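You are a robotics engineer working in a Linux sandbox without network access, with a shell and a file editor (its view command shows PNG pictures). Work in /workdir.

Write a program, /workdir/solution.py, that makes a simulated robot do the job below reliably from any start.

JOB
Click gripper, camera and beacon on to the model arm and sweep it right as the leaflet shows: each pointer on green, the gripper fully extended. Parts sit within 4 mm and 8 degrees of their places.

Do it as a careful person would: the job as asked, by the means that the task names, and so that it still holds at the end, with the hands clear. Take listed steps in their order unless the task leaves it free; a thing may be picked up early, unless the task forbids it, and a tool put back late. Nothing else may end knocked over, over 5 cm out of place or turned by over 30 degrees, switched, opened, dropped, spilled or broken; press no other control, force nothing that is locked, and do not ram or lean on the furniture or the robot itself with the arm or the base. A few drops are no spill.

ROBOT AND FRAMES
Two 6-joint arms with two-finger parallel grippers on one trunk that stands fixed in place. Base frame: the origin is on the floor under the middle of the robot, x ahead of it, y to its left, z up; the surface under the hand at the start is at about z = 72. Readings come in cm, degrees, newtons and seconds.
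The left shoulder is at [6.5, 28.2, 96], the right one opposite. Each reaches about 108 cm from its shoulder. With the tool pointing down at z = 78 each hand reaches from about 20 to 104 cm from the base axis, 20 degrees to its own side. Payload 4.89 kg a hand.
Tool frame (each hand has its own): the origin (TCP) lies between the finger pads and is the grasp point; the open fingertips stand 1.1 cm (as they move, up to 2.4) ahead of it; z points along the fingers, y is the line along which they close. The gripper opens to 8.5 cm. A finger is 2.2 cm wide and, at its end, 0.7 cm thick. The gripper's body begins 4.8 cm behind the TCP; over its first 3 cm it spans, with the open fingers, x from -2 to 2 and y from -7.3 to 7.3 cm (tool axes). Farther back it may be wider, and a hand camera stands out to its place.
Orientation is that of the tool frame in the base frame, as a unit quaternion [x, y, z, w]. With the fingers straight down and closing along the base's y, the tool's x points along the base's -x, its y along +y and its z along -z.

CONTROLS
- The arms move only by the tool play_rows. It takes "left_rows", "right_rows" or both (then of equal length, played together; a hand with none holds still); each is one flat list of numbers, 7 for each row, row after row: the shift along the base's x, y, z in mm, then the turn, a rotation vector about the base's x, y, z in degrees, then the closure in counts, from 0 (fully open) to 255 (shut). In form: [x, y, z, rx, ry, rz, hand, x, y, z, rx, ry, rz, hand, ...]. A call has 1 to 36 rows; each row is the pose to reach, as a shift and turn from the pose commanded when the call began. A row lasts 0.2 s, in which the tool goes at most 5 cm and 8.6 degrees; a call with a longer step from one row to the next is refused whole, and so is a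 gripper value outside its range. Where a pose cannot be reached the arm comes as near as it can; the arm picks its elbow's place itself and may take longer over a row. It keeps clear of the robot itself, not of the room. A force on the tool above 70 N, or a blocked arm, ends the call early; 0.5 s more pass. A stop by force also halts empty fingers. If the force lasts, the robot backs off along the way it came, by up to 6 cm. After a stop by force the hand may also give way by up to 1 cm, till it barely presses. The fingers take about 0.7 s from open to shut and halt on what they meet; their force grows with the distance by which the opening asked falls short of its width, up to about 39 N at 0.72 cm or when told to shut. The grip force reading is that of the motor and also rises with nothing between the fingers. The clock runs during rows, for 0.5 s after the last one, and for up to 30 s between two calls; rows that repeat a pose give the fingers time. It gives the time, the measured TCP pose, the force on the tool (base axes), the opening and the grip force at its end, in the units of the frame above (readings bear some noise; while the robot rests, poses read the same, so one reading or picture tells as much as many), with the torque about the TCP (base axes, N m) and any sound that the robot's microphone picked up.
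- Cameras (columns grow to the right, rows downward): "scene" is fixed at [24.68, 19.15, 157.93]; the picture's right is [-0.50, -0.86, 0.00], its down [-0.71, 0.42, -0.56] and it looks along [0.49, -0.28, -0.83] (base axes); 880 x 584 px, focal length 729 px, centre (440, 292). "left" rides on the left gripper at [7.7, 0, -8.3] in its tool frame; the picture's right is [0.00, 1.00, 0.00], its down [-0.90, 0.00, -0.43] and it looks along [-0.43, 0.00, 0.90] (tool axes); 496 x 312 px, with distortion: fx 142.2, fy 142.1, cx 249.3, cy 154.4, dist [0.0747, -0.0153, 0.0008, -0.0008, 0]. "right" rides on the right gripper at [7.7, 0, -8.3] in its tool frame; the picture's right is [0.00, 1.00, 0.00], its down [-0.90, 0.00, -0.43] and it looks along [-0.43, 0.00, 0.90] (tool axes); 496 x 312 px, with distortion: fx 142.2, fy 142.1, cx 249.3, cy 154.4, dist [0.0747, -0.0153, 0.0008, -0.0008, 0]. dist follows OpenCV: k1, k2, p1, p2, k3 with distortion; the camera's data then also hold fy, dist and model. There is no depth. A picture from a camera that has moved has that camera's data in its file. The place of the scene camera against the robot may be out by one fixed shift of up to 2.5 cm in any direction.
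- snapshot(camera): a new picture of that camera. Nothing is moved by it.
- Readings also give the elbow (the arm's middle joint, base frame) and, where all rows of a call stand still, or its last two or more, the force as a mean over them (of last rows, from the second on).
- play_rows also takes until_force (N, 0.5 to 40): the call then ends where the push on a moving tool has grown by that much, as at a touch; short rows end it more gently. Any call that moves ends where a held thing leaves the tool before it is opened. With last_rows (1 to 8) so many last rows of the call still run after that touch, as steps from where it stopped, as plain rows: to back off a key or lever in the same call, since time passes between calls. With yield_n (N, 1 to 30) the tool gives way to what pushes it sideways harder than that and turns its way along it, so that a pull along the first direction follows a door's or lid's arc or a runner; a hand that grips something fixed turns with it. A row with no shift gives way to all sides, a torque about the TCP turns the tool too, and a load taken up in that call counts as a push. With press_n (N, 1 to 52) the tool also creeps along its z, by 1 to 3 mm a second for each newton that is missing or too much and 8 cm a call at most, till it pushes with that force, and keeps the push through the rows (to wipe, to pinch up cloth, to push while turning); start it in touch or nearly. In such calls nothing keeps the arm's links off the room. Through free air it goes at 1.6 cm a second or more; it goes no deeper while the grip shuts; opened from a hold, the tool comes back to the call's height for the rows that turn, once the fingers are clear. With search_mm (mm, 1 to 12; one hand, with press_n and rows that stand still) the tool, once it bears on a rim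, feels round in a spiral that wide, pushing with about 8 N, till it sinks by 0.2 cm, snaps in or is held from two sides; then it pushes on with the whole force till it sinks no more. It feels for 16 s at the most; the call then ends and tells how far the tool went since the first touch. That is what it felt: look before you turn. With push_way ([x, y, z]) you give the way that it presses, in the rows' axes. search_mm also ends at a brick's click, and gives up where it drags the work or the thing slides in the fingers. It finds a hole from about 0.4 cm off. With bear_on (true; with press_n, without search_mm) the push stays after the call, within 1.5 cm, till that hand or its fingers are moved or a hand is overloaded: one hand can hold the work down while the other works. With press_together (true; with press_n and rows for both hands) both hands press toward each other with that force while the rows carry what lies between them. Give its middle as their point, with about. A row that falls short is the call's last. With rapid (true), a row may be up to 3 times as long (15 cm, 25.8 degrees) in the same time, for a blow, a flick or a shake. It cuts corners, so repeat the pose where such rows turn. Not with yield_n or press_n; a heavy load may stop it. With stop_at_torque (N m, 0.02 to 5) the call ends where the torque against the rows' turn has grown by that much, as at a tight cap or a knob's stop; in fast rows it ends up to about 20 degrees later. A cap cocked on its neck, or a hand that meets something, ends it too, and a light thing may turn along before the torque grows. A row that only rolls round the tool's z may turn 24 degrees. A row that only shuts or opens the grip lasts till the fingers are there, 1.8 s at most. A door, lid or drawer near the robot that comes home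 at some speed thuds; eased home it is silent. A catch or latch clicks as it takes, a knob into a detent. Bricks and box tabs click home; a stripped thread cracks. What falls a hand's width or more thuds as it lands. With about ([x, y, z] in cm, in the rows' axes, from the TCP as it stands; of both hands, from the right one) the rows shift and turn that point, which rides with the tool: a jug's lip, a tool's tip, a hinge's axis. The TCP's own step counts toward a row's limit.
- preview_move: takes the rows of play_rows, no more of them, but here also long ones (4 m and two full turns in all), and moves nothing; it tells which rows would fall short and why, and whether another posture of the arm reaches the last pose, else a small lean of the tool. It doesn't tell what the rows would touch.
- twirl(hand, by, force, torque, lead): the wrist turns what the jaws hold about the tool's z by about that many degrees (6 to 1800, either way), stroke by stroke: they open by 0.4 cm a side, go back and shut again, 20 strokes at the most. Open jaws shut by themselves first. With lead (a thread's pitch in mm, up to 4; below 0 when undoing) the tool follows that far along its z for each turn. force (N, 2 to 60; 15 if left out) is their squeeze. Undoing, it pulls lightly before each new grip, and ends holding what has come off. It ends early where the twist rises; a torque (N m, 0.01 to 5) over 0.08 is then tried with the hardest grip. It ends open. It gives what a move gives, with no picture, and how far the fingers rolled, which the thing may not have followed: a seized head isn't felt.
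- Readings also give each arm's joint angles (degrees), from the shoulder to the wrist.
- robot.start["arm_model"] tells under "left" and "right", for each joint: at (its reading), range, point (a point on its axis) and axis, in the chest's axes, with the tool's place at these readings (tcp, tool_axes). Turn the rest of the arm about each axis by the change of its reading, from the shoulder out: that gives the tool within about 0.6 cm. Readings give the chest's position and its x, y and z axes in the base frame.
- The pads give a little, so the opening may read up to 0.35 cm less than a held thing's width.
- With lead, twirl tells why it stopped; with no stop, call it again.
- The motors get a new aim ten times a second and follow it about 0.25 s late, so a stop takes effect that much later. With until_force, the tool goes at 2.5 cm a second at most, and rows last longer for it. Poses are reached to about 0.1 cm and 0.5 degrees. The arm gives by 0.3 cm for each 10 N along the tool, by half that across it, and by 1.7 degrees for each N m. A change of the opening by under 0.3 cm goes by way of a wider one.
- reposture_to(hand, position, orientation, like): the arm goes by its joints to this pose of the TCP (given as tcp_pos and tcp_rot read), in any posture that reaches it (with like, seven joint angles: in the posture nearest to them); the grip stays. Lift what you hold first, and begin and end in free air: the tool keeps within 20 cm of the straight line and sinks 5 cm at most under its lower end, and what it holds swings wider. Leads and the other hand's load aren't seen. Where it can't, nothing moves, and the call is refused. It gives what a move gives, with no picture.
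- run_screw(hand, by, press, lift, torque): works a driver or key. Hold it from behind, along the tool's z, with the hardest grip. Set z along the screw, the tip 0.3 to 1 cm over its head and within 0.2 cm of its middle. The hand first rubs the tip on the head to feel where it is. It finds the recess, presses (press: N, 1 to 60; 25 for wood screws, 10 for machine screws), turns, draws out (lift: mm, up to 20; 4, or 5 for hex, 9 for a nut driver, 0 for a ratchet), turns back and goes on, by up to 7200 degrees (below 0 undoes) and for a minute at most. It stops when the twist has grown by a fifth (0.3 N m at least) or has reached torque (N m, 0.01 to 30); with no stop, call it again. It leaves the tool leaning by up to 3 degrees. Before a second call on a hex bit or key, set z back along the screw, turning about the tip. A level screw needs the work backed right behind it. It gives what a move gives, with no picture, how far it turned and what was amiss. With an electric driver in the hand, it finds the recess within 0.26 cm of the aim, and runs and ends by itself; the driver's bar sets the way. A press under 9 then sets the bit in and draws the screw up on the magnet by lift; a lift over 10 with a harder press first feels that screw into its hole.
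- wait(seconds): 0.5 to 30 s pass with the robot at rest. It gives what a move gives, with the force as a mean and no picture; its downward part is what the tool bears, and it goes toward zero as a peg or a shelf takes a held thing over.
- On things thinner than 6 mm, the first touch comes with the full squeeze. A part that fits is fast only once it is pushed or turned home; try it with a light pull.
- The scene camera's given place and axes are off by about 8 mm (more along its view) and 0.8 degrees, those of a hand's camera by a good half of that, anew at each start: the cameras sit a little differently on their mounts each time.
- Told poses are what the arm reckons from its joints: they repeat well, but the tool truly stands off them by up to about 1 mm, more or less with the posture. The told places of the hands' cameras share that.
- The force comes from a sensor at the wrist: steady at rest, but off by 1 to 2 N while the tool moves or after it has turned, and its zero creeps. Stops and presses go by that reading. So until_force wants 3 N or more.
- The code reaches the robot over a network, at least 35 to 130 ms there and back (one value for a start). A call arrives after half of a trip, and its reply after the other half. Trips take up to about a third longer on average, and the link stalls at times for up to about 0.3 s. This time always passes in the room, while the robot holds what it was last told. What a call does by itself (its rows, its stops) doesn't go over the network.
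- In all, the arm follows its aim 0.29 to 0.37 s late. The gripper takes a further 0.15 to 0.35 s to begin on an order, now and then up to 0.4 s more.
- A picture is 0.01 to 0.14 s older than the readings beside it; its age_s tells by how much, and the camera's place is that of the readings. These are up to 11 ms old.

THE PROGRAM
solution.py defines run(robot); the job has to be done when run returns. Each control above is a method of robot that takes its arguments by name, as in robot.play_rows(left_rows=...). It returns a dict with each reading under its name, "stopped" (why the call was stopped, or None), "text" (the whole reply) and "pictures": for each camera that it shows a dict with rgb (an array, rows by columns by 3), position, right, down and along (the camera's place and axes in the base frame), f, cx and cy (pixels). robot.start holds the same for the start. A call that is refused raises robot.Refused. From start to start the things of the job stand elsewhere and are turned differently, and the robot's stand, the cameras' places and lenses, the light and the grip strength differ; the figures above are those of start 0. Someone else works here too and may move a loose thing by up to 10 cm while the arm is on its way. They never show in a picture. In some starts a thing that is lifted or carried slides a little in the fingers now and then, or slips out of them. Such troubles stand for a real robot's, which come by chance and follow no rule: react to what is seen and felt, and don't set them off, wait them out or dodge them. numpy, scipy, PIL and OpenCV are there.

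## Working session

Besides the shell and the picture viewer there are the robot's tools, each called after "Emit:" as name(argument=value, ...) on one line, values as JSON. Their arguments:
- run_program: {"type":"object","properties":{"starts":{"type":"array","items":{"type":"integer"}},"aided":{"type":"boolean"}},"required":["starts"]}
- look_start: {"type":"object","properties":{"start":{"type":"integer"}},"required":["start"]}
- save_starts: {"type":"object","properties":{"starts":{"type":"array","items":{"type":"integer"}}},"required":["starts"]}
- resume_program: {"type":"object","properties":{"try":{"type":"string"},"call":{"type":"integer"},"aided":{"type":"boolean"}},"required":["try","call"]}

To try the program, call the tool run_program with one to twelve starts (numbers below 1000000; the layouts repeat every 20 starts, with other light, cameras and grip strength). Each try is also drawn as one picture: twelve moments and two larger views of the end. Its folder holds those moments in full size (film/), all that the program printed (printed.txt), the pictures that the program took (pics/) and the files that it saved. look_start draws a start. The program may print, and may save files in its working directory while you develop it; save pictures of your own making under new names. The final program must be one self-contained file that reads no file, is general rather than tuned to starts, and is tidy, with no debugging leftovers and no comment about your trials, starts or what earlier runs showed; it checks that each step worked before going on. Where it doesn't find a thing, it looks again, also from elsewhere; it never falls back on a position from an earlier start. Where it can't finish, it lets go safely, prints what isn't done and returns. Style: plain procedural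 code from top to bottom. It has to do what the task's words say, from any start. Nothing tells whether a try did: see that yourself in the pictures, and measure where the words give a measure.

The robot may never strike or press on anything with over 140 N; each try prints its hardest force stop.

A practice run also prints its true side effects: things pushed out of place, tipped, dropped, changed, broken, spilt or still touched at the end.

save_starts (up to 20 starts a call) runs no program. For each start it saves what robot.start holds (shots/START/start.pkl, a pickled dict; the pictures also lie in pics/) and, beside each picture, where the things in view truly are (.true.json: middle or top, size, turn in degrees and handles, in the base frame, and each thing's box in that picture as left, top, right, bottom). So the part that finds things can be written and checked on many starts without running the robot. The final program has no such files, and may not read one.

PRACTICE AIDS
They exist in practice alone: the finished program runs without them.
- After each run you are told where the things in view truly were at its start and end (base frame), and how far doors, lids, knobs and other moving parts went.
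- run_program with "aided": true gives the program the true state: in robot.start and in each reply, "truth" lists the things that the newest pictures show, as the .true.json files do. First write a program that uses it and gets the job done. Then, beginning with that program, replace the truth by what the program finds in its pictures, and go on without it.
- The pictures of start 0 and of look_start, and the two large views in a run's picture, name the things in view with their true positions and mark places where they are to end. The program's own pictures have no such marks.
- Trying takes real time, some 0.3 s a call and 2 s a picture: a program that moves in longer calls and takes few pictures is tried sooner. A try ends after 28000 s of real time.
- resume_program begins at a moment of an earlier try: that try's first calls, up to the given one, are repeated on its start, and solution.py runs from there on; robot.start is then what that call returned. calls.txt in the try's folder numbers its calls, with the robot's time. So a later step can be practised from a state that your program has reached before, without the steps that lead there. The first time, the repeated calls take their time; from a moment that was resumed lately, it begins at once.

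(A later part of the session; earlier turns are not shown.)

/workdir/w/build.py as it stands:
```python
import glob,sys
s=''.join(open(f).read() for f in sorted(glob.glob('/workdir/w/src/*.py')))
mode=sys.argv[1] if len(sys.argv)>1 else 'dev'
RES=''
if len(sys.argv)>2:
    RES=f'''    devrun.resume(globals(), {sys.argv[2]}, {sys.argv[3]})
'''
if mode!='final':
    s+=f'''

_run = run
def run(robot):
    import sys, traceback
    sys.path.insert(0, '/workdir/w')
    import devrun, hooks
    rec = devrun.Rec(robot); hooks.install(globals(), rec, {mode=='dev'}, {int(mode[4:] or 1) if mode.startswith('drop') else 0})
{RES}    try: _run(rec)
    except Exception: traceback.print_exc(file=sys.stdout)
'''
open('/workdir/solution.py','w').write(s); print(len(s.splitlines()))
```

View /workdir/runs/019_start14/film.png

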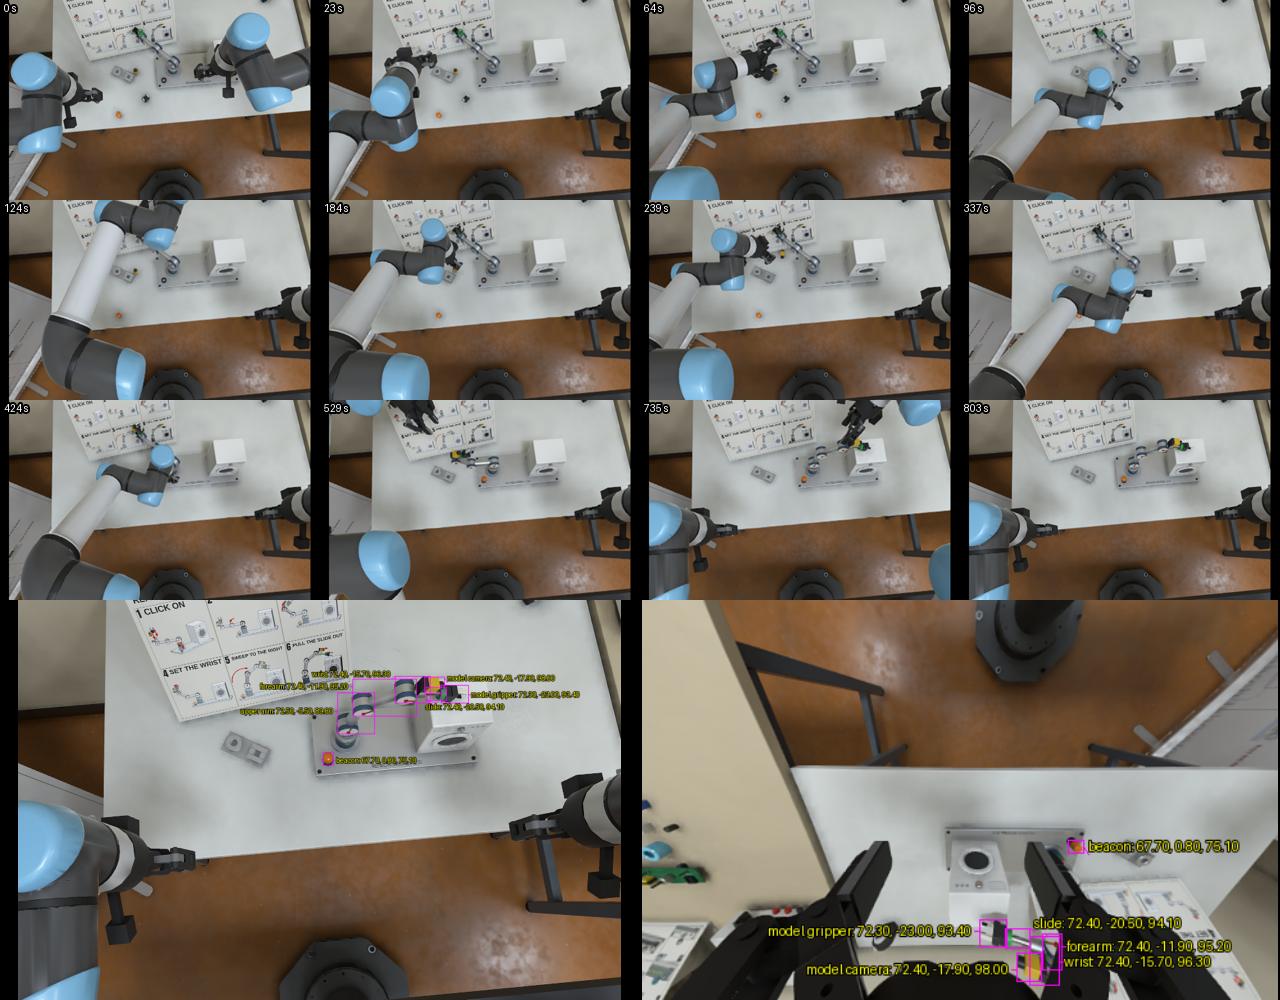

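Emit:
run_program(starts=[137,104])

```text
start 137: the program ran to its end; ended at 719 s after 294 calls; force stops 0; side effects: none; picture: runs/020_start137/film.png
truly, at the start (base frame, cm): beacon middle [70.7, 15.9, 73.1], turned -42.0 degrees; model gripper middle [73.4, -1.2, 74.2], turned -118.0 degrees; model camera middle [74.6, 3.7, 73.9], turned 99.0 degrees; parts block middle [64.2, 8.1, 72.6], turned -91.0 degrees; turret middle [72.5, -13.7, 81.0], turned to -45.0 degrees (shut -45.0, open 0.0); slide middle [85.2, -1.0, 86.9], slid to -0.0 (shut 0.0, open 3.0); wrist middle [85.8, -0.4, 84.7], turned to 90.0 degrees (shut -30.0, open 90.0); forearm middle [84.0, -2.2, 82.5], turned to -0.0 degrees (shut 0.0, open 110.0); upper arm middle [77.8, -8.4, 82.5], turned to -90.0 degrees (shut -90.0, open 45.0); arm leaflet middle [96.9, 17.1, 85.3], turned -75.0 degrees
truly, at the end (base frame, cm): beacon middle [67.7, -9.2, 75.1], turned 134.0 degrees; model gripper middle [72.5, -33.2, 94.1], turned 180.0 degrees; model camera middle [72.5, -27.8, 98.3], turned 0.0 degrees; wrist middle [72.5, -25.7, 96.4], turned to 42.6 degrees (shut -30.0, open 90.0); slide middle [72.5, -30.6, 94.6], slid to 3.0 (shut 0.0, open 3.0); forearm middle [72.5, -22.0, 95.2], turned to 44.1 degrees (shut 0.0, open 110.0); upper arm middle [72.5, -15.6, 89.8], turned to 14.7 degrees (shut -90.0, open 45.0); turret middle [72.5, -13.7, 81.0], turned to 0.0 degrees (shut -45.0, open 0.0); parts block middle [64.2, 8.1, 72.6], turned -91.0 degrees
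truly, parts that move: turret turns from -45 (shut) to 0 (open) degrees: -45 at the start, -45 to 0 on the way, 0 at the end; slide slides from 0 (shut) to 30 (open) mm: -0 at the start, -0 to 30 on the way, 30 at the end; wrist turns from -30 (shut) to 90 (open) degrees: 90 at the start, 42.6 to 90 on the way, 42.6 at the end; forearm turns from 0 (shut) to 110 (open) degrees: -0 at the start, -0 to 46.3 on the way, 44.1 at the end; upper arm turns from -90 (shut) to 45 (open) degrees: -90 at the start, -90 to 14.7 on the way, 14.7 at the end
Done.

start 104: the program ran to its end; ended at 632 s after 261 calls; force stops 0; side effects: none; picture: runs/020_start104/film.png
truly, at the start (base frame, cm): beacon middle [70.3, 19.6, 74.1], turned -115.0 degrees; model gripper middle [68.7, -0.7, 74.2], turned 49.0 degrees; model camera middle [75.0, 7.4, 73.9], turned -88.0 degrees; turret middle [72.5, -13.7, 81.0], turned to -45.0 degrees (shut -45.0, open 0.0); parts block middle [69.0, 16.9, 72.6], turned -115.0 degrees; upper arm middle [77.8, -8.4, 82.5], turned to -90.0 degrees (shut -90.0, open 45.0); slide middle [85.2, -1.0, 86.9], slid to -0.0 (shut 0.0, open 3.0); forearm middle [84.0, -2.2, 82.5], turned to -0.0 degrees (shut 0.0, open 110.0); wrist middle [85.8, -0.4, 84.7], turned to 90.0 degrees (shut -30.0, open 90.0); arm leaflet middle [98.9, 11.0, 85.3], turned -73.0 degrees
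truly, at the end (base frame, cm): beacon middle [67.7, -9.2, 75.1], turned -113.0 degrees; model gripper middle [72.4, -33.3, 93.4], turned 180.0 degrees; model camera middle [72.5, -28.1, 97.8], turned 180.0 degrees; wrist middle [72.5, -26.0, 96.0], turned to 43.3 degrees (shut -30.0, open 90.0); slide middle [72.5, -30.8, 94.0], slid to 3.0 (shut 0.0, open 3.0); forearm middle [72.5, -22.2, 95.0], turned to 45.6 degrees (shut 0.0, open 110.0); upper arm middle [72.5, -15.7, 89.8], turned to 15.2 degrees (shut -90.0, open 45.0); turret middle [72.5, -13.7, 81.0], turned to -0.1 degrees (shut -45.0, open 0.0); parts block middle [69.0, 16.9, 72.6], turned -115.0 degrees
truly, parts that move: turret turns from -45 (shut) to 0 (open) degrees: -45 at the start, -45 to 0 on the way, -0.1 at the end; upper arm turns from -90 (shut) to 45 (open) degrees: -90 at the start, -90 to 15.2 on the way, 15.2 at the end; slide slides from 0 (shut) to 30 (open) mm: -0 at the start, -0 to 30 on the way, 30 at the end; forearm turns from 0 (shut) to 110 (open) degrees: -0 at the start, -0 to 46.3 on the way, 45.6 at the end; wrist turns from -30 (shut) to 90 (open) degrees: 90 at the start, 43.3 to 90 on the way, 43.3 at the end
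Done.
```

```bash
cd /workdir/w; cp ../solution.py final_020.py; python build.py drop
```

```text
1558
```

Emit:
run_program(starts=[1,3,6,7,12,15], aided=true)

```text
start 1: the program ran to its end; ended at 807 s after 331 calls; force stops 0; side effects: none; picture: runs/021_start1/film.png
truly, at the start (base frame, cm): beacon middle [76.1, 21.6, 73.9], turned 85.0 degrees; model gripper middle [63.3, 12.9, 74.2], turned 27.0 degrees; model camera middle [71.2, 26.0, 73.9], turned -16.0 degrees; turret middle [67.5, 1.3, 81.0], turned to -45.0 degrees (shut -45.0, open 0.0); upper arm middle [72.8, 6.6, 82.5], turned to -90.0 degrees (shut -90.0, open 45.0); slide middle [80.2, 14.0, 86.9], slid to -0.0 (shut 0.0, open 3.0); forearm middle [79.0, 12.8, 82.5], turned to -0.0 degrees (shut 0.0, open 110.0); wrist middle [80.8, 14.6, 84.7], turned to 90.0 degrees (shut -30.0, open 90.0); parts block middle [63.5, 27.3, 72.6], turned -90.0 degrees
truly, at the end (base frame, cm): beacon middle [62.7, 5.8, 75.1], turned 49.0 degrees; model gripper middle [67.4, -18.4, 93.4], turned 180.0 degrees; model camera middle [67.4, -13.2, 97.8], turned 0.0 degrees; slide middle [67.4, -15.8, 94.0], slid to 3.0 (shut 0.0, open 3.0); wrist middle [67.4, -11.0, 96.0], turned to 42.8 degrees (shut -30.0, open 90.0); forearm middle [67.5, -7.2, 95.0], turned to 45.8 degrees (shut 0.0, open 110.0); parts block middle [63.5, 27.3, 72.6], turned -90.0 degrees; upper arm middle [67.5, -0.7, 89.8], turned to 15.2 degrees (shut -90.0, open 45.0); turret middle [67.5, 1.3, 81.0], turned to -0.3 degrees (shut -45.0, open 0.0)
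truly, parts that move: turret turns from -45 (shut) to 0 (open) degrees: -45 at the start, -45 to -0.1 on the way, -0.3 at the end; upper arm turns from -90 (shut) to 45 (open) degrees: -90 at the start, -90 to 15.2 on the way, 15.2 at the end; slide slides from 0 (shut) to 30 (open) mm: -0 at the start, -0 to 30 on the way, 30 at the end; forearm turns from 0 (shut) to 110 (open) degrees: -0 at the start, -0 to 46.3 on the way, 45.8 at the end; wrist turns from -30 (shut) to 90 (open) degrees: 90 at the start, 42.8 to 90 on the way, 42.8 at the end
  90.  -0.] dj[ 0.07 -0.08  0.13  0.17  0.05]
[40] locate gripper 0.7 d[-0.03  0.13 -0.04] dyaw-1 tilt0/0
[48] pick gripper True left w 2.15 2.2 tilt0
[55] TEST DROP gripper seat [80.23 14.1  95.83] 0.0
[64]   not at [80.21 14.1  71.94]
[70]   on seat? gripper True 0.73
[70] locate gripper 0.73 d[ 0.03  0.11 -0.03] dyaw-0 tilt0/0
[78] pick gripper True left w 2.15 2.2 tilt0
   [87] None snap
[87] push (True, 0.0) left [ 0.05  0.02 -0.02] Fz [-0.7, -0.6, 1.0, 5.2] F [-0.4  0.3  5.2]
[101] locate camera 0.67 d[-0.    0.09 -0.06] dyaw1 tilt0/0
[109] pick camera True left w 2.17 2.2 tilt4
   [117] None snap
[117] push (True, 0.0) left [0.04 0.05 0.01] Fz [0.4, 1.5, 4.9] F [-0.4  0.2  4.9]
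[132] locate beacon 0.7 d[-0.06  0.07 -0.02] dyaw-82 tilt1/0
[138]   there True 0.34 d[-0.07  0.05  0.01] dyaw-82 tilt1/0
[140] pick beacon True left w 2.13 2.13 tilt4
   [142] None thud
[143] TEST DROP beacon way [72.7  17.23 87.  ] 0.0
[143]   travel failed left [62.54  6.06 80.71] [72.7  17.23 87.  ]
[151] locate beacon 0.67 d[-0.03  0.12 -0.01] dyaw-12 tilt91/94
[158] pick beacon True left w 2.13 2.07 tilt35
   [168] None snap
[168] push (True, 0.0) left [-0.03  0.    0.08] Fz [-0.9, -0.7, -0.2, 2.9] F [-2.2  0.2  2.9]
[188] stroke turret left 0.0 op [2.28, 2.28] dF [2, 1, 1, 4, 2, 2]
[195]    turret db[ 0.    0.1  -0.06] yaw-0.1 j[-0.4  0.  -0.  89.6 -0. ] dj[ 0.09 -0.21  0.28  0.14  0.05]
[205] stroke elbow left 45.0 op [2.03, 2.07] dF [1, 3, 6, 8, 6, 6]
[212]    elbow db[ 0.02  0.09 -0.11] yaw-0.0 j[-0.1  0.2 46.3 89.6 -0. ] dj[-0.08  0.16  0.15 -0.24  0.04]
[222] stroke wrist left 45.0 op [2.39, 2.39] dF [0, 7, 10, 11, 7, 8]
[229]    wrist db[ 0.02  0.09 -0.12] yaw-0.2 j[-0.2  0.1 45.6 43.1  0.1] dj[ 0.24  0.29  0.01 -0.26  0.02]
[241] stroke shoulder left 57.9 op [2.24, 2.28, 2.24] dF [2, 7, 9, 9, 10, 5, 5]
[259] stroke shoulder left 105.0 op [2.28, 2.28] dF [2, 5, 5, 7, 4, 5]
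[268]    shoulder db[ 0.03  0.11 -0.05] yaw-0.1 j[ -0.5  104.7   45.7   43.3    0.08] dj[ 0.04  0.32 -0.4  -0.02 -0.07]
[284] mount right True 0.74 [ 0.3  -0.08  0.14] db[-0.06  0.02 -0.01] yaw-0.1 j[ -0.5  104.7   45.7   43.3    0.08] dj[-0.01  0.03  0.03 -0.24 -0.04]
[295] stroke slide right 3.0 op [2.36, 2.36] dF [2, 3, 4, 5, 1, 1]
[303]    slide db[-0.09 -0.02 -0.  ] yaw-0.2 j[ -0.3 105.2  45.8  42.8   3. ] dj[ 0.19 -0.06  0.16 -0.23 -0.06]
[331] end db[-0.11  0.02  0.02] yaw-0.2 j[ -0.3 105.2  45.8  42.8   3. ] dj[ 0.19  0.15 -0.09 -0.05 -0.13] ['gripper', 'camera', 'beacon'] cpu 48
Done.

start 3: the program ran to its end; ended at 1119 s after 438 calls; force stops 0; side effects: none; picture: runs/021_start3/film.png
truly, at the start (base frame, cm): beacon middle [77.3, 15.2, 73.9], turned -132.0 degrees; model gripper middle [62.9, -0.3, 74.2], turned 5.0 degrees; model camera middle [74.3, 10.2, 73.9], turned -150.0 degrees; turret middle [72.5, -13.7, 81.0], turned to -45.0 degrees (shut -45.0, open 0.0); upper arm middle [77.8, -8.4, 82.5], turned to -90.0 degrees (shut -90.0, open 45.0); parts block middle [68.5, 12.3, 72.6], turned -90.0 degrees; slide middle [85.2, -1.0, 86.9], slid to -0.0 (shut 0.0, open 3.0); forearm middle [84.0, -2.2, 82.5], turned to -0.0 degrees (shut 0.0, open 110.0); wrist middle [85.8, -0.4, 84.7], turned to 90.0 degrees (shut -30.0, open 90.0); arm leaflet middle [96.6, 10.7, 85.3], turned -73.0 degrees
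truly, at the end (base frame, cm): beacon middle [67.7, -9.2, 75.1], turned -78.0 degrees; model gripper middle [72.5, -33.2, 93.3], turned 0.0 degrees; model camera middle [72.5, -28.1, 97.8], turned 0.0 degrees; wrist middle [72.5, -25.9, 96.1], turned to 45.2 degrees (shut -30.0, open 90.0); slide middle [72.5, -30.7, 94.0], slid to 3.0 (shut 0.0, open 3.0); forearm middle [72.5, -22.1, 95.1], turned to 44.9 degrees (shut 0.0, open 110.0); upper arm middle [72.5, -15.7, 89.8], turned to 15.1 degrees (shut -90.0, open 45.0); turret middle [72.5, -13.7, 81.0], turned to -0.0 degrees (shut -45.0, open 0.0); parts block middle [68.5, 12.3, 72.6], turned -90.0 degrees
truly, parts that move: turret turns from -45 (shut) to 0 (open) degrees: -45 at the start, -45 to 0 on the way, -0 at the end; upper arm turns from -90 (shut) to 45 (open) degrees: -90 at the start, -90 to 15.1 on the way, 15.1 at the end; slide slides from 0 (shut) to 30 (open) mm: -0 at the start, -0 to 30 on the way, 30 at the end; forearm turns from 0 (shut) to 110 (open) degrees: -0 at the start, -0 to 46.2 on the way, 44.9 at the end; wrist turns from -30 (shut) to 90 (open) degrees: 90 at the start, 45.2 to 90 on the way, 45.2 at the end
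 d[0.03 0.1  0.07] dyaw0 tilt0/0
[194]   there True 0.48 d[-0.    0.11  0.03] dyaw-0 tilt0/0
[196] pick camera True right w 2.17 2.21 tilt12
   [198] None thud
[199] TEST DROP camera way [83.79  5.03 91.9 ] 0.0
[199]   travel failed right [87.33  1.24 91.53] [83.79  5.03 91.9 ]
[207] locate camera 0.6 d[0.01 0.1  0.04] dyaw-60 tilt90/90
[219] set_down [57.89 -0.   73.13]
[219] shift camera True right [57.89  0.05 73.13]
[226] locate camera 0.47 d[-0.52  7.49  0.1 ] dyaw11 tilt91/90
[231]   there False 0.0 d[-0.52  7.49  0.1 ] dyaw11 tilt91/90
[231] pick camera False right w 1.95 3.56 tilt35
[244] locate camera 0.69 d[0.04 0.07 0.04] dyaw31 tilt91/90
[250]   there True 0.48 d[0.1  0.09 0.04] dyaw33 tilt90/90
[252] pick camera True right w 1.95 2.0 tilt35
[255]   hold [-0.11  0.   -0.13] -0.0 d[-0.05  0.03  0.13] dyaw0 tilt0/1
[258] set_down [56.   -0.   72.02]
[265] locate camera 0.75 d[0.   0.09 0.06] dyaw0 tilt0/0
[272] pick camera True right w 2.17 2.21 tilt12
   [286] None snap
[286] push (True, 0.0) right [-0.09  0.02  0.  ] Fz [0.8, 3.6, 5.5, 6.8, 8.3, 6.8, 4.8, 4.7] F [0.4 0.2 4.7]
[300] locate beacon 0.63 d[-0.01 -0.03  0.08] dyaw-42 tilt1/0
[303]   there True 0.47 d[-0.01 -0.08  0.1 ] dyaw-42 tilt1/0
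[305]   there True 0.33 d[ 0.   -0.11  0.11] dyaw-42 tilt1/0
[307] pick beacon True left w 2.13 2.16 tilt4
   [316] None snap
[316] push (True, 0.0) left [ 0.02 -0.01  0.18] Fz [0.0, -0.1, 0.6, 4.3] F [0.3 2.7 4.3]
[334] stroke turret left 0.0 op [2.29, 2.29] dF [1, 0, 2, 1, 0, 1]
[340]    turret db[ 0.04 -0.02  0.05] yaw0.5 j[ 0.   0.  -0.  87.9 -0. ] dj[-0.07 -0.25  0.4   0.55  0.07]
[352] stroke elbow left 45.0 op [2.03, 2.08] dF [0, 3, 3, 5, 2, 2]
[358]    elbow db[ 0.11 -0.01  0.04] yaw0.7 j[-0.2  0.3 46.2 87.9 -0. ] dj[ 0.2  -0.03  0.27 -0.34 -0.06]
[369] stroke wrist left 45.0 op [2.39, 2.39] dF [2, 5, 6, 6, 1, 0]
[376]    wrist db[ 0.04  0.02 -0.04] yaw0.7 j[ 0.    0.2  44.6  45.5   0.08] dj[ 0.05  0.33  0.19 -0.08  0.03]
[391] stroke shoulder right 105.0 op [2.24, 2.24, 2.24, 2.29] dF [1, 9, 9, 7, 6, 6, 6, 3, 3]
[398]    shoulder db[0.05 0.08 0.03] yaw0.0 j[ -2.1  104.3   44.7   45.8    0.07] dj[-0.06  0.06 -0.09 -0.33 -0.07]
[408] stroke slide right 3.0 op [2.37, 2.37] dF [0, 4, 4, 6, 0, 0]
[414]    slide db[0.04 0.12 0.04] yaw0.0 j[ -0.  105.1  44.9  45.2   3. ] dj[-0.01  0.13 -0.19 -0.19 -0.06]
[438] end db[0.03 0.13 0.06] yaw0.1 j[ -0.  105.1  44.9  45.2   3. ] dj[-0.04  0.21 -0.39  0.03 -0.11] ['gripper', 'camera', 'beacon'] cpu 87
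Done.

start 6: the program ran to its end; ended at 367 s after 148 calls; force stops 0; side effects: none; picture: runs/021_start6/film.png
truly, at the start (base frame, cm): beacon middle [91.8, 21.6, 73.9], turned 26.0 degrees; model gripper middle [65.5, 7.8, 74.2], turned -165.0 degrees; model camera middle [72.5, 26.4, 73.9], turned 145.0 degrees; parts block middle [68.5, 26.8, 72.6], turned -103.0 degrees; turret middle [77.5, -3.7, 81.0], turned to -45.0 degrees (shut -45.0, open 0.0); upper arm middle [82.8, 1.6, 82.5], turned to -90.0 degrees (shut -90.0, open 45.0)
truly, at the end (base frame, cm): beacon middle [91.8, 21.6, 73.9], turned 26.0 degrees; model gripper middle [104.4, 0.2, 74.2], turned -107.0 degrees; model camera middle [72.5, 26.4, 73.9], turned 145.0 degrees; parts block middle [68.5, 26.8, 72.6], turned -103.0 degrees
truly, parts that move: turret turns from -45 (shut) to 0 (open) degrees: -45 at the start, -45 to -13.7 on the way, -43.8 at the end; upper arm turns from -90 (shut) to 45 (open) degrees: -90 at the start, -90 to -8.6 on the way, -88.1 at the end; slide slides from 0 (shut) to 30 (open) mm: -0 at the start, -0 to -0 on the way, -0 at the end; wrist turns from -30 (shut) to 90 (open) degrees: 90 at the start, 90 to 90 on the way, 90 at the end; forearm turns from 0 (shut) to 110 (open) degrees: -0 at the start, -0 to -0 on the way, 0 at the end
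[17] survey [114.83  28.79  85.51]
[31] mount left True 0.8 [-0.11 -0.19  0.35] db[-0.01 -0.05 -0.03] yaw-0.1 j[-45.   0.  -0.  90.  -0.] dj[ 0.09 -0.15  0.27 -0.    0.05]
[37] locate gripper 0.74 d[ 0.04 -0.06  0.01] dyaw-0 tilt0/0
[44] pick gripper True left w 2.96 2.99 tilt8
   [46] None thud
[47] TEST DROP gripper end [89.99  8.88 94.92] 0.0
[47]   travel failed left [90.02  9.13 94.43] [89.99  8.88 94.92]
[61] locate gripper 0.76 d[-0.02 -0.01 -0.  ] dyaw1 tilt1/0
[61] shift gripper False left [104.4   0.2  72. ]
[70] stroke turret left -14.0 op [2.23, 2.23] dF [2, 3, 2, 0, 1]
[76]    turret db[-0.02 -0.05 -0.02] yaw-0.1 j[-13.9   0.   -0.   90.   -0. ] dj[ 0.08 -0.05 -0.04  0.07 -0.04]
[83] locate gripper 0.8 d[-0.02 -0.02 -0.04] dyaw1 tilt0/0
[83] shift gripper False left [104.39   0.18  71.96]
[93] stroke turret left -44.9 op [2.23, 2.23] dF [0, 4, 3, 1, 1]
[99]    turret db[ 0.   -0.03 -0.06] yaw-0.0 j[-44.9   0.   -0.   90.   -0. ] dj[-0.02 -0.21  0.22 -0.34  0.04]
[112] stroke shoulder left 83.0 op [2.29, 2.32, 2.32] dF [0, 8, 7, 6, 7, 6, 1, 1]
[121]    shoulder db[-0.04 -0.07 -0.07] yaw-0.1 j[-45.   81.4   0.   90.   -0. ] dj[-0.28 -0.08  0.07 -0.5  -0.16]
[128] locate gripper 0.83 d[-0.03 -0.02 -0.03] dyaw-0 tilt0/0
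[128] shift gripper False left [104.38   0.17  71.97]
[141] stroke shoulder left -0.1 op [2.29, 2.29, 2.29] dF [1, 3, 4, 5, 7, 4, 2, 2]
[147]    shoulder db[-0.01 -0.03 -0.08] yaw-0.1 j[-43.8   1.9   0.   90.   -0. ] dj[ 0.09 -0.23  0.41 -0.45  0.03]
Stopped: no hand can get at the gripper
[148] end db[-0.01 -0.03 -0.08] yaw-0.1 j[-43.8   1.9   0.   90.   -0. ] dj[ 0.09 -0.23  0.41 -0.45  0.03] [] cpu 21
Not done: the gripper is not clicked on; the camera is not clicked on; the beacon is not clicked on; the turret is not set; the elbow is not set; the wrist is not set; the shoulder is not set; the slide is not set

start 7: the program ran to its end; ended at 1398 s after 546 calls; force stops 0; side effects: none; picture: runs/021_start7/film.png
truly, at the start (base frame, cm): beacon middle [78.6, 12.3, 73.9], turned 128.0 degrees; model gripper middle [71.3, -8.6, 74.2], turned -149.0 degrees; model camera middle [67.8, 8.5, 73.9], turned 66.0 degrees; turret middle [67.5, -18.7, 81.0], turned to -45.0 degrees (shut -45.0, open 0.0); upper arm middle [72.8, -13.4, 82.5], turned to -90.0 degrees (shut -90.0, open 45.0); parts block middle [63.5, 7.3, 72.6], turned -90.0 degrees; slide middle [80.2, -6.0, 86.9], slid to -0.0 (shut 0.0, open 3.0); wrist middle [80.8, -5.4, 84.7], turned to 90.0 degrees (shut -30.0, open 90.0); forearm middle [79.0, -7.2, 82.5], turned to -0.0 degrees (shut 0.0, open 110.0)
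truly, at the end (base frame, cm): beacon middle [62.7, -14.2, 75.1], turned -12.0 degrees; model gripper middle [67.2, -37.9, 93.4], turned 179.0 degrees; model camera middle [67.3, -32.9, 97.9], turned 179.0 degrees; wrist middle [67.3, -30.7, 96.2], turned to 46.7 degrees (shut -30.0, open 90.0); forearm middle [67.4, -26.9, 95.2], turned to 44.7 degrees (shut 0.0, open 110.0); slide middle [67.2, -35.4, 94.1], slid to 2.89 (shut 0.0, open 3.0); upper arm middle [67.5, -20.6, 89.8], turned to 14.4 degrees (shut -90.0, open 45.0); turret middle [67.5, -18.7, 81.0], turned to -0.9 degrees (shut -45.0, open 0.0); parts block middle [63.5, 7.3, 72.6], turned -90.0 degrees
truly, parts that move: turret turns from -45 (shut) to 0 (open) degrees: -45 at the start, -45 to 0 on the way, -0.9 at the end; upper arm turns from -90 (shut) to 45 (open) degrees: -90 at the start, -90 to 14.4 on the way, 14.4 at the end; slide slides from 0 (shut) to 30 (open) mm: -0 at the start, -0 to 30 on the way, 28.9 at the end; wrist turns from -30 (shut) to 90 (open) degrees: 90 at the start, 45.6 to 90 on the way, 46.7 at the end; forearm turns from 0 (shut) to 110 (open) degrees: -0 at the start, -0 to 46.4 on the way, 44.7 at the end

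[329] stroke turret left 0.0 op [2.23, 2.23] dF [2, 3, 3, 5, 1, 1]
[336]    turret db[ 0.08 -0.01  0.07] yaw0.2 j[ 0.   0.  -0.  89.3 -0. ] dj[-0.09 -0.24  0.13  0.37  0.04]
[348] stroke elbow left 45.0 op [2.03, 2.09] dF [0, 5, 4, 4, 1, 1]
[356]    elbow db[ 0.1  -0.02  0.03] yaw0.3 j[ 0.   0.2 46.4 89.3 -0. ] dj[-0.04  0.02 -0.13  0.36  0.03]
[366] stroke wrist left 45.0 op [2.41, 2.41] dF [0, 5, 4, 4, 3, 3]
[374]    wrist db[ 0.09 -0.05  0.04] yaw0.3 j[-0.    0.1  44.3  46.2   0.07] dj[-0.07 -0.15  0.27 -0.64 -0.07]
   [387] None thud
[389] stroke shoulder right 105.0 op [2.29, 2.32, 2.29, 2.32] dF [0, 6, 7, 5, 5, 3, 5, 1, 1]
[396]    shoulder db[-0.03  0.08 -0.  ] yaw-0.3 j[ -3.   103.5   44.3   46.4    0.06] dj[ 0.36  0.47 -0.17 -0.83 -0.07]
[407] stroke slide right 3.0 op [2.35, 2.35] dF [1, 3, 3, 5, 0, 0]
[416]    slide db[-0.01  0.04 -0.01] yaw-0.2 j[ -0.7 104.4  44.5  45.6   3. ] dj[ 0.24  0.17 -0.46 -0.03 -0.09]
[421] seat gripper False 0.06 d[20.03 -1.23 20.52] dyaw-13 tilt104/90
[454] locate gripper 0.71 d[-0.01  0.07  0.11] dyaw-60 tilt90/90
[463]   hold [0.04 0.   0.26] 0.1 d[ 0.   -0.02  0.05] dyaw-73 tilt90/89
   [464] stopped in row 13 (right hand): the force on the tool changed by as mu None
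[466] set_down [64.2 -4.  73.1]
[466] shift gripper True right [64.21 -4.   73.18]
[472] locate gripper 0.79 d[-0.02 -0.02  0.04] dyaw-79 tilt90/90
[481] pick gripper True right w 2.96 2.99 tilt35
[487] set_down [62.   -4.   72.02]
[494] locate gripper 0.77 d[-0.06  0.05  0.06] dyaw1 tilt0/0
[502] pick gripper True right w 2.15 2.2 tilt35
[506]   hold [ 0.17  0.   -0.02] -0.1 d[-0.03 -0.3   0.15] dyaw0 tilt104/109
   [512] None snap
[512] push (True, 0.0) right [-0.02 -0.24 -0.07] Fz [1.0, 1.4, 2.5] F [-0.3 -2.3 -1.1]
[519]    turret db[-0.08  0.11  0.11] yaw-0.1 j[ -0.9  104.4   44.7   46.7    2.89] dj[ 0.08  0.38 -0.16 -0.37 -0.08]
[519]    elbow db[-0.08  0.11  0.11] yaw-0.1 j[ -0.9  104.4   44.7   46.7    2.89] dj[ 0.08  0.38 -0.16 -0.37 -0.08]
[519]    wrist db[-0.08  0.11  0.11] yaw-0.1 j[ -0.9  104.4   44.7   46.7    2.89] dj[ 0.08  0.38 -0.16 -0.37 -0.08]
[519]    shoulder db[-0.08  0.11  0.11] yaw-0.1 j[ -0.9  104.4   44.7   46.7    2.89] dj[ 0.08  0.38 -0.16 -0.37 -0.08]
[519]    slide db[-0.08  0.11  0.11] yaw-0.1 j[ -0.9  104.4   44.7   46.7    2.89] dj[ 0.08  0.38 -0.16 -0.37 -0.08]
[546] end db[-0.08  0.07  0.01] yaw-0.1 j[ -0.9  104.4   44.7   46.7    2.89] dj[-0.03 -0.   -0.14 -0.27 -0.08] ['camera', 'beacon', 'gripper'] cpu 99
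Done.

start 12: the program ran to its end; ended at 868 s after 348 calls; force stops 0; side effects: none; picture: runs/021_start12/film.png
truly, at the start (base frame, cm): beacon middle [60.3, 31.2, 73.9], turned 144.0 degrees; model gripper middle [56.5, 19.2, 74.2], turned -156.0 degrees; model camera middle [61.3, 24.1, 73.9], turned -157.0 degrees; turret middle [72.5, 1.3, 81.0], turned to -45.0 degrees (shut -45.0, open 0.0); upper arm middle [77.8, 6.6, 82.5], turned to -90.0 degrees (shut -90.0, open 45.0); parts block middle [68.5, 27.3, 72.6], turned -90.0 degrees; slide middle [85.2, 14.0, 86.9], slid to -0.0 (shut 0.0, open 3.0); forearm middle [84.0, 12.8, 82.5], turned to -0.0 degrees (shut 0.0, open 110.0); wrist middle [85.8, 14.6, 84.7], turned to 90.0 degrees (shut -30.0, open 90.0)
truly, at the end (base frame, cm): beacon middle [67.7, 5.8, 75.1], turned -161.0 degrees; model gripper middle [72.5, -18.4, 92.9], turned 180.0 degrees; model camera middle [72.5, -13.3, 97.5], turned 180.0 degrees; slide middle [72.5, -15.9, 93.6], slid to 3.0 (shut 0.0, open 3.0); wrist middle [72.5, -11.1, 95.8], turned to 44.5 degrees (shut -30.0, open 90.0); forearm middle [72.5, -7.3, 94.9], turned to 45.9 degrees (shut 0.0, open 110.0); parts block middle [68.5, 27.3, 72.6], turned -90.0 degrees; upper arm middle [72.5, -0.7, 89.7], turned to 15.7 degrees (shut -90.0, open 45.0)
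truly, parts that move: turret turns from -45 (shut) to 0 (open) degrees: -45 at the start, -45 to 0 on the way, -0.1 at the end; upper arm turns from -90 (shut) to 45 (open) degrees: -90 at the start, -90 to 15.7 on the way, 15.7 at the end; slide slides from 0 (shut) to 30 (open) mm: -0 at the start, -0 to 30 on the way, 30 at the end; forearm turns from 0 (shut) to 110 (open) degrees: -0 at the start, -0 to 46.4 on the way, 45.9 at the end; wrist turns from -30 (shut) to 90 (open) degrees: 90 at the start, 44.5 to 90 on the way, 44.5 at the end
r 0.67 d[-0.   -0.04  0.  ] dyaw-1 tilt1/0
[65] pick gripper True left w 2.96 3.0 tilt35
   [74] None snap
[74] push (True, 0.0) left [ 0.04  0.01 -0.08] Fz [-0.1, -0.3, -0.8, 4.1] F [0.9 1.7 4.1]
[88] locate camera 0.66 d[-0.03 -0.   -0.04] dyaw-0 tilt0/0
[95] pick camera True left w 2.17 2.21 tilt4
[98] TEST DROP camera way [70.54 22.62 84.26] 0.0
[98]   travel failed left [87.38 16.31 91.5 ] [70.54 22.62 84.26]
[112] locate camera 0.68 d[-0.01 -0.02 -0.01] dyaw-0 tilt90/90
[115]   there True 0.46 d[0.01 0.01 0.01] dyaw-0 tilt90/90
[117]   there True 0.34 d[0.02 0.04 0.02] dyaw0 tilt90/90
[119] pick camera True left w 2.17 2.21 tilt47
[125] set_down [58.   -0.   71.99]
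[131] locate camera 0.72 d[-0.02 -0.03  0.01] dyaw1 tilt0/0
[137]   there True 0.4 d[-0.   -0.06 -0.02] dyaw1 tilt0/0
[139] pick camera True left w 2.17 2.21 tilt4
   [149] None snap
[149] push (True, 0.0) left [ 0.04 -0.01  0.  ] Fz [0.6, -0.0, 3.5] F [ 0.8 -0.1  3.5]
[162] locate beacon 0.75 d[-0.06 -0.05  0.06] dyaw41 tilt1/0
[168]   there True 0.41 d[-0.04 -0.05  0.08] dyaw41 tilt1/0
[170] pick beacon True left w 2.13 2.16 tilt4
   [179] None snap
[179] push (True, 0.0) left [-0.03  0.03  0.24] Fz [-1.0, -0.7, -0.1, 5.3] F [-4.5  2.5  5.3]
[197] stroke turret left 0.0 op [2.23, 2.23] dF [0, 0, 1, 0, 0, 1]
[203]    turret db[-0.02 -0.01 -0.02] yaw0.1 j[ 0.   0.  -0.  89.9 -0. ] dj[-0.02 -0.12  0.07  0.64  0.05]
[215] stroke elbow left 45.0 op [2.04, 2.08] dF [1, 3, 4, 4, 2, 1]
[222]    elbow db[-0.   -0.02 -0.03] yaw0.0 j[-0.2  0.5 46.4 90.  -0. ] dj[ 0.32 -0.02  0.26 -0.34 -0.06]
[234] stroke wrist left 45.0 op [2.4, 2.4] dF [0, 5, 4, 5, 2, 2]
[242]    wrist db[-0.03  0.01 -0.06] yaw0.2 j[-0.1   0.3  45.6  44.8   0.08] dj[ 0.02  0.01  0.31 -0.11  0.02]
[254] stroke shoulder left 57.9 op [2.23, 2.28, 2.23] dF [0, 8, 10, 10, 9, 2, 3]
[272] stroke shoulder left 105.0 op [2.28, 2.28] dF [2, 5, 4, 4, 1, 1]
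[280]    shoulder db[-0.03 -0.02 -0.05] yaw0.0 j[ -0.6  105.2   45.7   45.1    0.06] dj[ 0.1  -0.1  -0.12 -0.11 -0.04]
[299] mount right True 0.68 [ 0.22 -0.07  0.45] db[ 0.04 -0.06  0.05] yaw0.1 j[ -0.6  105.2   45.7   45.1    0.06] dj[ 0.05  0.15 -0.09 -0.4  -0.07]
[311] stroke slide right 3.0 op [2.4, 2.4] dF [1, 4, 4, 6, 0, 0]
[320]    slide db[ 0.07 -0.1   0.03] yaw0.2 j[ -0.1 105.7  45.9  44.5   3. ] dj[ 0.08 -0.3   0.17 -0.22 -0.05]
[348] end db[ 0.03 -0.1   0.05] yaw0.1 j[ -0.1 105.7  45.9  44.5   3. ] dj[ 0.19 -0.2   0.03  0.03 -0.08] ['gripper', 'camera', 'beacon'] cpu 61
Done.

start 15: the program ran to its end; ended at 596 s after 229 calls; force stops 0; side effects: ra gripper on the floor; picture: runs/021_start15/film.png
truly, at the start (base frame, cm): beacon middle [72.0, 14.0, 73.9], turned -20.0 degrees; model gripper middle [47.9, -16.1, 74.2], turned 157.0 degrees; model camera middle [58.6, 2.5, 73.9], turned 13.0 degrees; turret middle [67.5, -13.7, 81.0], turned to -45.0 degrees (shut -45.0, open 0.0); parts block middle [63.5, 12.3, 72.6], turned -90.0 degrees; slide middle [80.2, -1.0, 86.9], slid to -0.0 (shut 0.0, open 3.0); wrist middle [80.8, -0.4, 84.7], turned to 90.0 degrees (shut -30.0, open 90.0); arm leaflet middle [91.4, 13.0, 85.3], turned -75.0 degrees; upper arm middle [72.8, -8.4, 82.5], turned to -90.0 degrees (shut -90.0, open 45.0); forearm middle [79.0, -2.2, 82.5], turned to -0.0 degrees (shut 0.0, open 110.0)
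truly, at the end (base frame, cm): beacon middle [72.0, 14.0, 73.9], turned -20.0 degrees; model gripper middle [29.7, -31.0, 1.5], turned -117.0 degrees; model camera middle [58.6, 2.5, 73.9], turned 13.0 degrees; turret middle [67.5, -13.7, 81.0], turned to -45.0 degrees (shut -45.0, open 0.0); parts block middle [63.5, 12.3, 72.6], turned -90.0 degrees; upper arm middle [72.8, -8.4, 82.5], turned to -90.0 degrees (shut -90.0, open 45.0)
truly, parts that move: turret turns from -45 (shut) to 0 (open) degrees: -45 at the start, -45 to -45 on the way, -45 at the end; slide slides from 0 (shut) to 30 (open) mm: -0 at the start, -0 to -0 on the way, -0 at the end; wrist turns from -30 (shut) to 90 (open) degrees: 90 at the start, 90 to 90 on the way, 90 at the end; upper arm turns from -90 (shut) to 45 (open) degrees: -90 at the start, -90 to -90 on the way, -90 at the end; forearm turns from 0 (shut) to 110 (open) degrees: -0 at the start, -0 to -0 on the way, -0 at the end
[17] survey [95.05 14.83 86.17]
[31] mount left True 0.8 [-0.12  0.05  0.85] db[-0.01  0.06 -0.08] yaw-0.1 j[-45.   0.  -0.  90.  -0.] dj[-0.03 -0.1   0.15 -0.11  0.  ]
[38] locate gripper 0.79 d[ 0.02  0.06 -0.04] dyaw0 tilt0/0
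[54] mount right True 0.74 [ 0.07  0.47 -0.59] db[ 0.01 -0.07  0.02] yaw0.0 j[-45.   0.  -0.  90.  -0.] dj[0.1  0.15 0.15 0.03 0.02]
[62] pick gripper True right w 2.15 2.2 tilt0
   [64] None thud, thud
[65] TEST DROP gripper way [68.96 -7.39 93.07] 0.0
[65]   travel failed right [80.15 -1.08 94.39] [68.96 -7.39 93.07]
[82]   not at [68.98 -7.37 72.02]
[88]   on seat? gripper False 0.06
[104] survey [95.55 14.56 85.69]
[112]   not at [ 99.6  -61.6   72.04]
[119]   not at [ 69.2  -28.8   72.04]
[135] survey [95.55 14.57 85.7 ]
[146]   not at [ 99.6  -61.6   72.05]
[174]   not at [72.   -5.6  72.05]
[204]   not at [ 70.4  -28.8   72.05]
[220] survey [95.55 14.57 85.69]
[227]   not at [ 94.8  -62.    72.04]
Stopped: the gripper is nowhere to be seen
[229] end db[-0.05 -0.1   0.04] yaw0.0 j[-45.   0.  -0.  90.  -0.] dj[-0.05 -0.29  0.35 -0.6   0.03] [] cpu 60
Not done: the gripper is not clicked on; the camera is not clicked on; the beacon is not clicked on; the turret is not set; the elbow is not set; the wrist is not set; the shoulder is not set; the slide is not set
```

```bash
cd /workdir/w; export OMP_NUM_THREADS=1 OPENBLAS_NUM_THREADS=1; head -62 ../runs/021_start7/printed.txt | cut -c1-190; echo; head -40 ../runs/021_start3/printed.txt | cut -c1-190
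```

```text
[17] survey [101.09   3.81  85.97]
[31] mount left True 0.74 [-0.15  0.2   0.47] db[ 0.1  -0.03  0.02] yaw0.2 j[-45.   0.  -0.  90.  -0.] dj[ 0.02 -0.11  0.2   0.35  0.09]
[38] locate gripper 0.77 d[ 0.08 -0.02  0.06] dyaw0 tilt0/0
[45] pick gripper True left w 2.15 2.2 tilt25
[49] TEST DROP gripper end [78.8  -6.78 95.51] 0.0
[49]   travel failed left [79.74 -6.49 94.64] [78.8  -6.78 95.51]
[72] mount right True 0.77 [-0.43 -0.17  0.21] db[-0.04  0.06  0.01] yaw-0.2 j[-45.    0.    0.   89.8  -0. ] dj[ 0.11 -0.06  0.12  0.12  0.01]
[87]   not at [79.17 -6.36 72.02]
[93]   on seat? gripper False 0.03
[110] survey [101.97   3.02  85.59]
[116] locate gripper 0.72 d[-0.02  0.02  0.04] dyaw-19 tilt89/90
[125]   hold [0.04 0.   0.32] 0.1 d[-0.08  0.02  0.18] dyaw-33 tilt89/89
   [126] stopped in row 12 (right hand): the force on the tool changed by as mu None
[128] set_down [64.2  -4.   73.03]
[128] shift gripper True right [64.29 -3.99 73.22]
[135] locate gripper 0.77 d[-0.05 -0.01  0.05] dyaw-32 tilt89/90
[142] pick gripper True right w 2.96 2.99 tilt35
[148] set_down [62.   -4.   71.94]
[155] locate gripper 0.77 d[-0.04 -0.02  0.04] dyaw1 tilt0/0
[162] pick gripper True right w 2.96 2.99 tilt0
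   [171] None snap
[171] push (True, 0.0) right [-0.02 -0.06  0.03] Fz [0.9, 0.6, 2.8] F [ 0.2 -0.4  2.8]
   [172] None pop
[184] locate camera 0.76 d[-0.01  0.    0.02] dyaw-0 tilt0/0
[191] pick camera True right w 2.17 2.2 tilt0
   [192] stopped in row 13 (right hand): the held thing left the tool; the comm thud
[192]   travel failed right [82.34 -3.66 91.31] [79.99 -0.02 91.56]
[208] locate camera 0.75 d[-0.05  0.02  0.04] dyaw0 tilt0/0
[213]   there True 0.49 d[-0.03 -0.04  0.02] dyaw0 tilt0/0
[215] pick camera True right w 2.17 2.2 tilt0
[221] TEST DROP camera seat [82.18 -3.81 92.83] 0.0
[231]   not at [82.26 -3.74 72.08]
[238]   on seat? camera True 0.77
[238] locate camera 0.77 d[0.05 0.09 0.03] dyaw-1 tilt0/1
[244]   there True 0.45 d[0.05 0.06 0.02] dyaw-0 tilt0/1
[246] pick camera True right w 2.17 2.2 tilt4
   [254] None snap
[254] push (True, 0.0) right [-0.04  0.06 -0.08] Fz [-0.1, 1.0, 5.0] F [0.5 0.6 5. ]
[269] locate beacon 0.67 d[-0.03 -0.01  0.11] dyaw61 tilt1/0
[274]   there True 0.43 d[-0.02  0.01  0.13] dyaw61 tilt1/0
[276] pick beacon True left w 2.13 2.15 tilt4
[279] TEST DROP beacon way [75.62  5.7  83.26] 0.0
[279]   travel failed left [ 62.58 -14.05  80.71] [75.62  5.7  83.26]
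[291] locate beacon 0.58 d[0.13 0.02 0.09] dyaw0 tilt90/94
[299] pick beacon True left w 2.13 2.09 tilt35
   [309] None snap
[309] push (True, 0.0) left [-0.02  0.08  0.06] Fz [0.4, 0.8, 2.0, 6.6] F [-0.7  0.9  6.6]
[329] stroke turret left 0.0 op [2.23, 2.23] dF [2, 3, 3, 5, 1, 1]
[336]    turret db[ 0.08 -0.01  0.07] yaw0.2 j[ 0.   0.  -0.  89.3 -0. ] dj[-0.09 -0.24  0.13  0.37  0.04]
[348] stroke elbow left 45.0 op [2.03, 2.09] dF [0, 5, 4, 4, 1, 1]
[356]    elbow db[ 0.1  -0.02  0.03] yaw0.3 j[ 0.   0.2 46.4 89.3 -0. ] dj[-0.04  0.02 -0.13  0.36  0.03]
[366] stroke wrist left 45.0 op [2.41, 2.41] dF [0, 5, 4, 4, 3, 3]
[374]    wrist db[ 0.09 -0.05  0.04] yaw0.3 j[-0.    0.1  44.3  46.2   0.07] dj[-0.07 -0.15  0.27 -0.64 -0.07]
   [387] None thud
[389] stroke shoulder right 105.0 op [2.29, 2.32, 2.29, 2.32] dF [0, 6, 7, 5, 5, 3, 5, 1, 1]
[396]    shoulder db[-0.03  0.08 -0.  ] yaw-0.3 j[ -3.   103.5   44.3   46.4    0.06] dj[ 0.36  0.47 -0.17 -0.83 -0.07]
[407] stroke slide right 3.0 op [2.35, 2.35] dF [1, 3, 3, 5, 0, 0]
[416]    slide db[-0.01  0.04 -0.01] yaw-0.2 j[ -0.7 104.4  44.5  45.6   3. ] dj[ 0.24  0.17 -0.46 -0.03 -0.09]
[421] seat gripper False 0.06 d[20.03 -1.23 20.52] dyaw-13 tilt104/90
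[454] locate gripper 0.71 d[-0.01  0.07  0.11] dyaw-60 tilt90/90
[463]   hold [0.04 0.   0.26] 0.1 d[ 0.   -0.02  0.05] dyaw-73 tilt90/89
   [464] stopped in row 13 (right hand): the force on the tool changed by as mu None

[17] survey [100.28  14.05  85.61]
[31] mount left True 0.64 [-0.43  0.28  0.33] db[ 0.   -0.07  0.06] yaw0.5 j[-45.   0.  -0.  90.  -0.] dj[-0.08 -0.26 -0.    0.67  0.09]
[37] locate gripper 0.56 d[-0.02  0.05  0.08] dyaw1 tilt1/0
[43]   there True 0.45 d[ 0.05 -0.02  0.07] dyaw0 tilt0/0
[45] pick gripper True left w 2.96 2.99 tilt8
   [47] None thud
[48] TEST DROP gripper end [84.44 -1.32 96.83] 0.0
[48]   travel failed left [84.87 -0.8  94.5 ] [84.44 -1.32 96.83]
[62] locate gripper 0.44 d[ 0.11 -0.03 -0.13] dyaw-32 tilt90/90
[62] shift gripper False left [86.82 -6.71 72.99]
[72] stroke turret left -14.0 op [2.29, 2.29] dF [2, 1, 3, 1, 1]
[79]    turret db[ 0.04 -0.05  0.05] yaw0.4 j[-13.5   0.   -0.   90.   -0. ] dj[ 0.16 -0.08  0.3   0.44 -0.05]
[86] locate gripper 0.55 d[ 0.04 -0.04  0.01] dyaw55 tilt88/90
[104] mount right True 0.78 [ 0.11 -0.48  0.19] db[0.05 0.13 0.04] yaw0.0 j[-13.5   0.   -0.   90.   -0. ] dj[ 0.04  0.1   0.01 -0.11  0.01]
   [114] stopped in row 14 (right hand): the force on the tool changed by as mu None
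[116] set_down [58.19 -0.   73.04]
[116] shift gripper True right [58.14 -0.   73.11]
[125] stroke turret right -45.1 op [2.29, 2.24] dF [3, 5, 4, 1, 2]
[131]    turret db[0.06 0.09 0.02] yaw0.1 j[-45.   0.  -0.  90.  -0.] dj[ 0.08  0.02  0.15 -0.13 -0.05]
[137] locate gripper 0.74 d[0.05 0.06 0.03] dyaw-32 tilt89/90
[145] pick gripper True right w 2.96 2.99 tilt35
[148]   hold [-0.11  0.   -0.12] 0.1 d[-0.07  0.02  0.03] dyaw-1 tilt0/0
[151] set_down [56.   -0.   72.02]
[157] locate gripper 0.73 d[0.03 0.06 0.08] dyaw1 tilt0/0
[165] pick gripper True right w 2.15 2.24 tilt4
   [174] None snap
[174] push (True, 0.0) right [-0.05 -0.03  0.15] Fz [2.3, 4.1, 0.5, 1.4] F [-0.9 -0.5  1.4]
[188] locate camera 0.67 d[0.03 0.1  0.07] dyaw0 tilt0/0
[194]   there True 0.48 d[-0.    0.11  0.03] dyaw-0 tilt0/0
[196] pick camera True right w 2.17 2.21 tilt12
   [198] None thud
[199] TEST DROP camera way [83.79  5.03 91.9 ] 0.0
[199]   travel failed right [87.33  1.24 91.53] [83.79  5.03 91.9 ]
[207] locate camera 0.6 d[0.01 0.1  0.04] dyaw-60 tilt90/90
[219] set_down [57.89 -0.   73.13]
[219] shift camera True right [57.89  0.05 73.13]
[226] locate camera 0.47 d[-0.52  7.49  0.1 ] dyaw11 tilt91/90
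[231]   there False 0.0 d[-0.52  7.49  0.1 ] dyaw11 tilt91/90
[231] pick camera False right w 1.95 3.56 tilt35
[244] locate camera 0.69 d[0.04 0.07 0.04] dyaw31 tilt91/90
```

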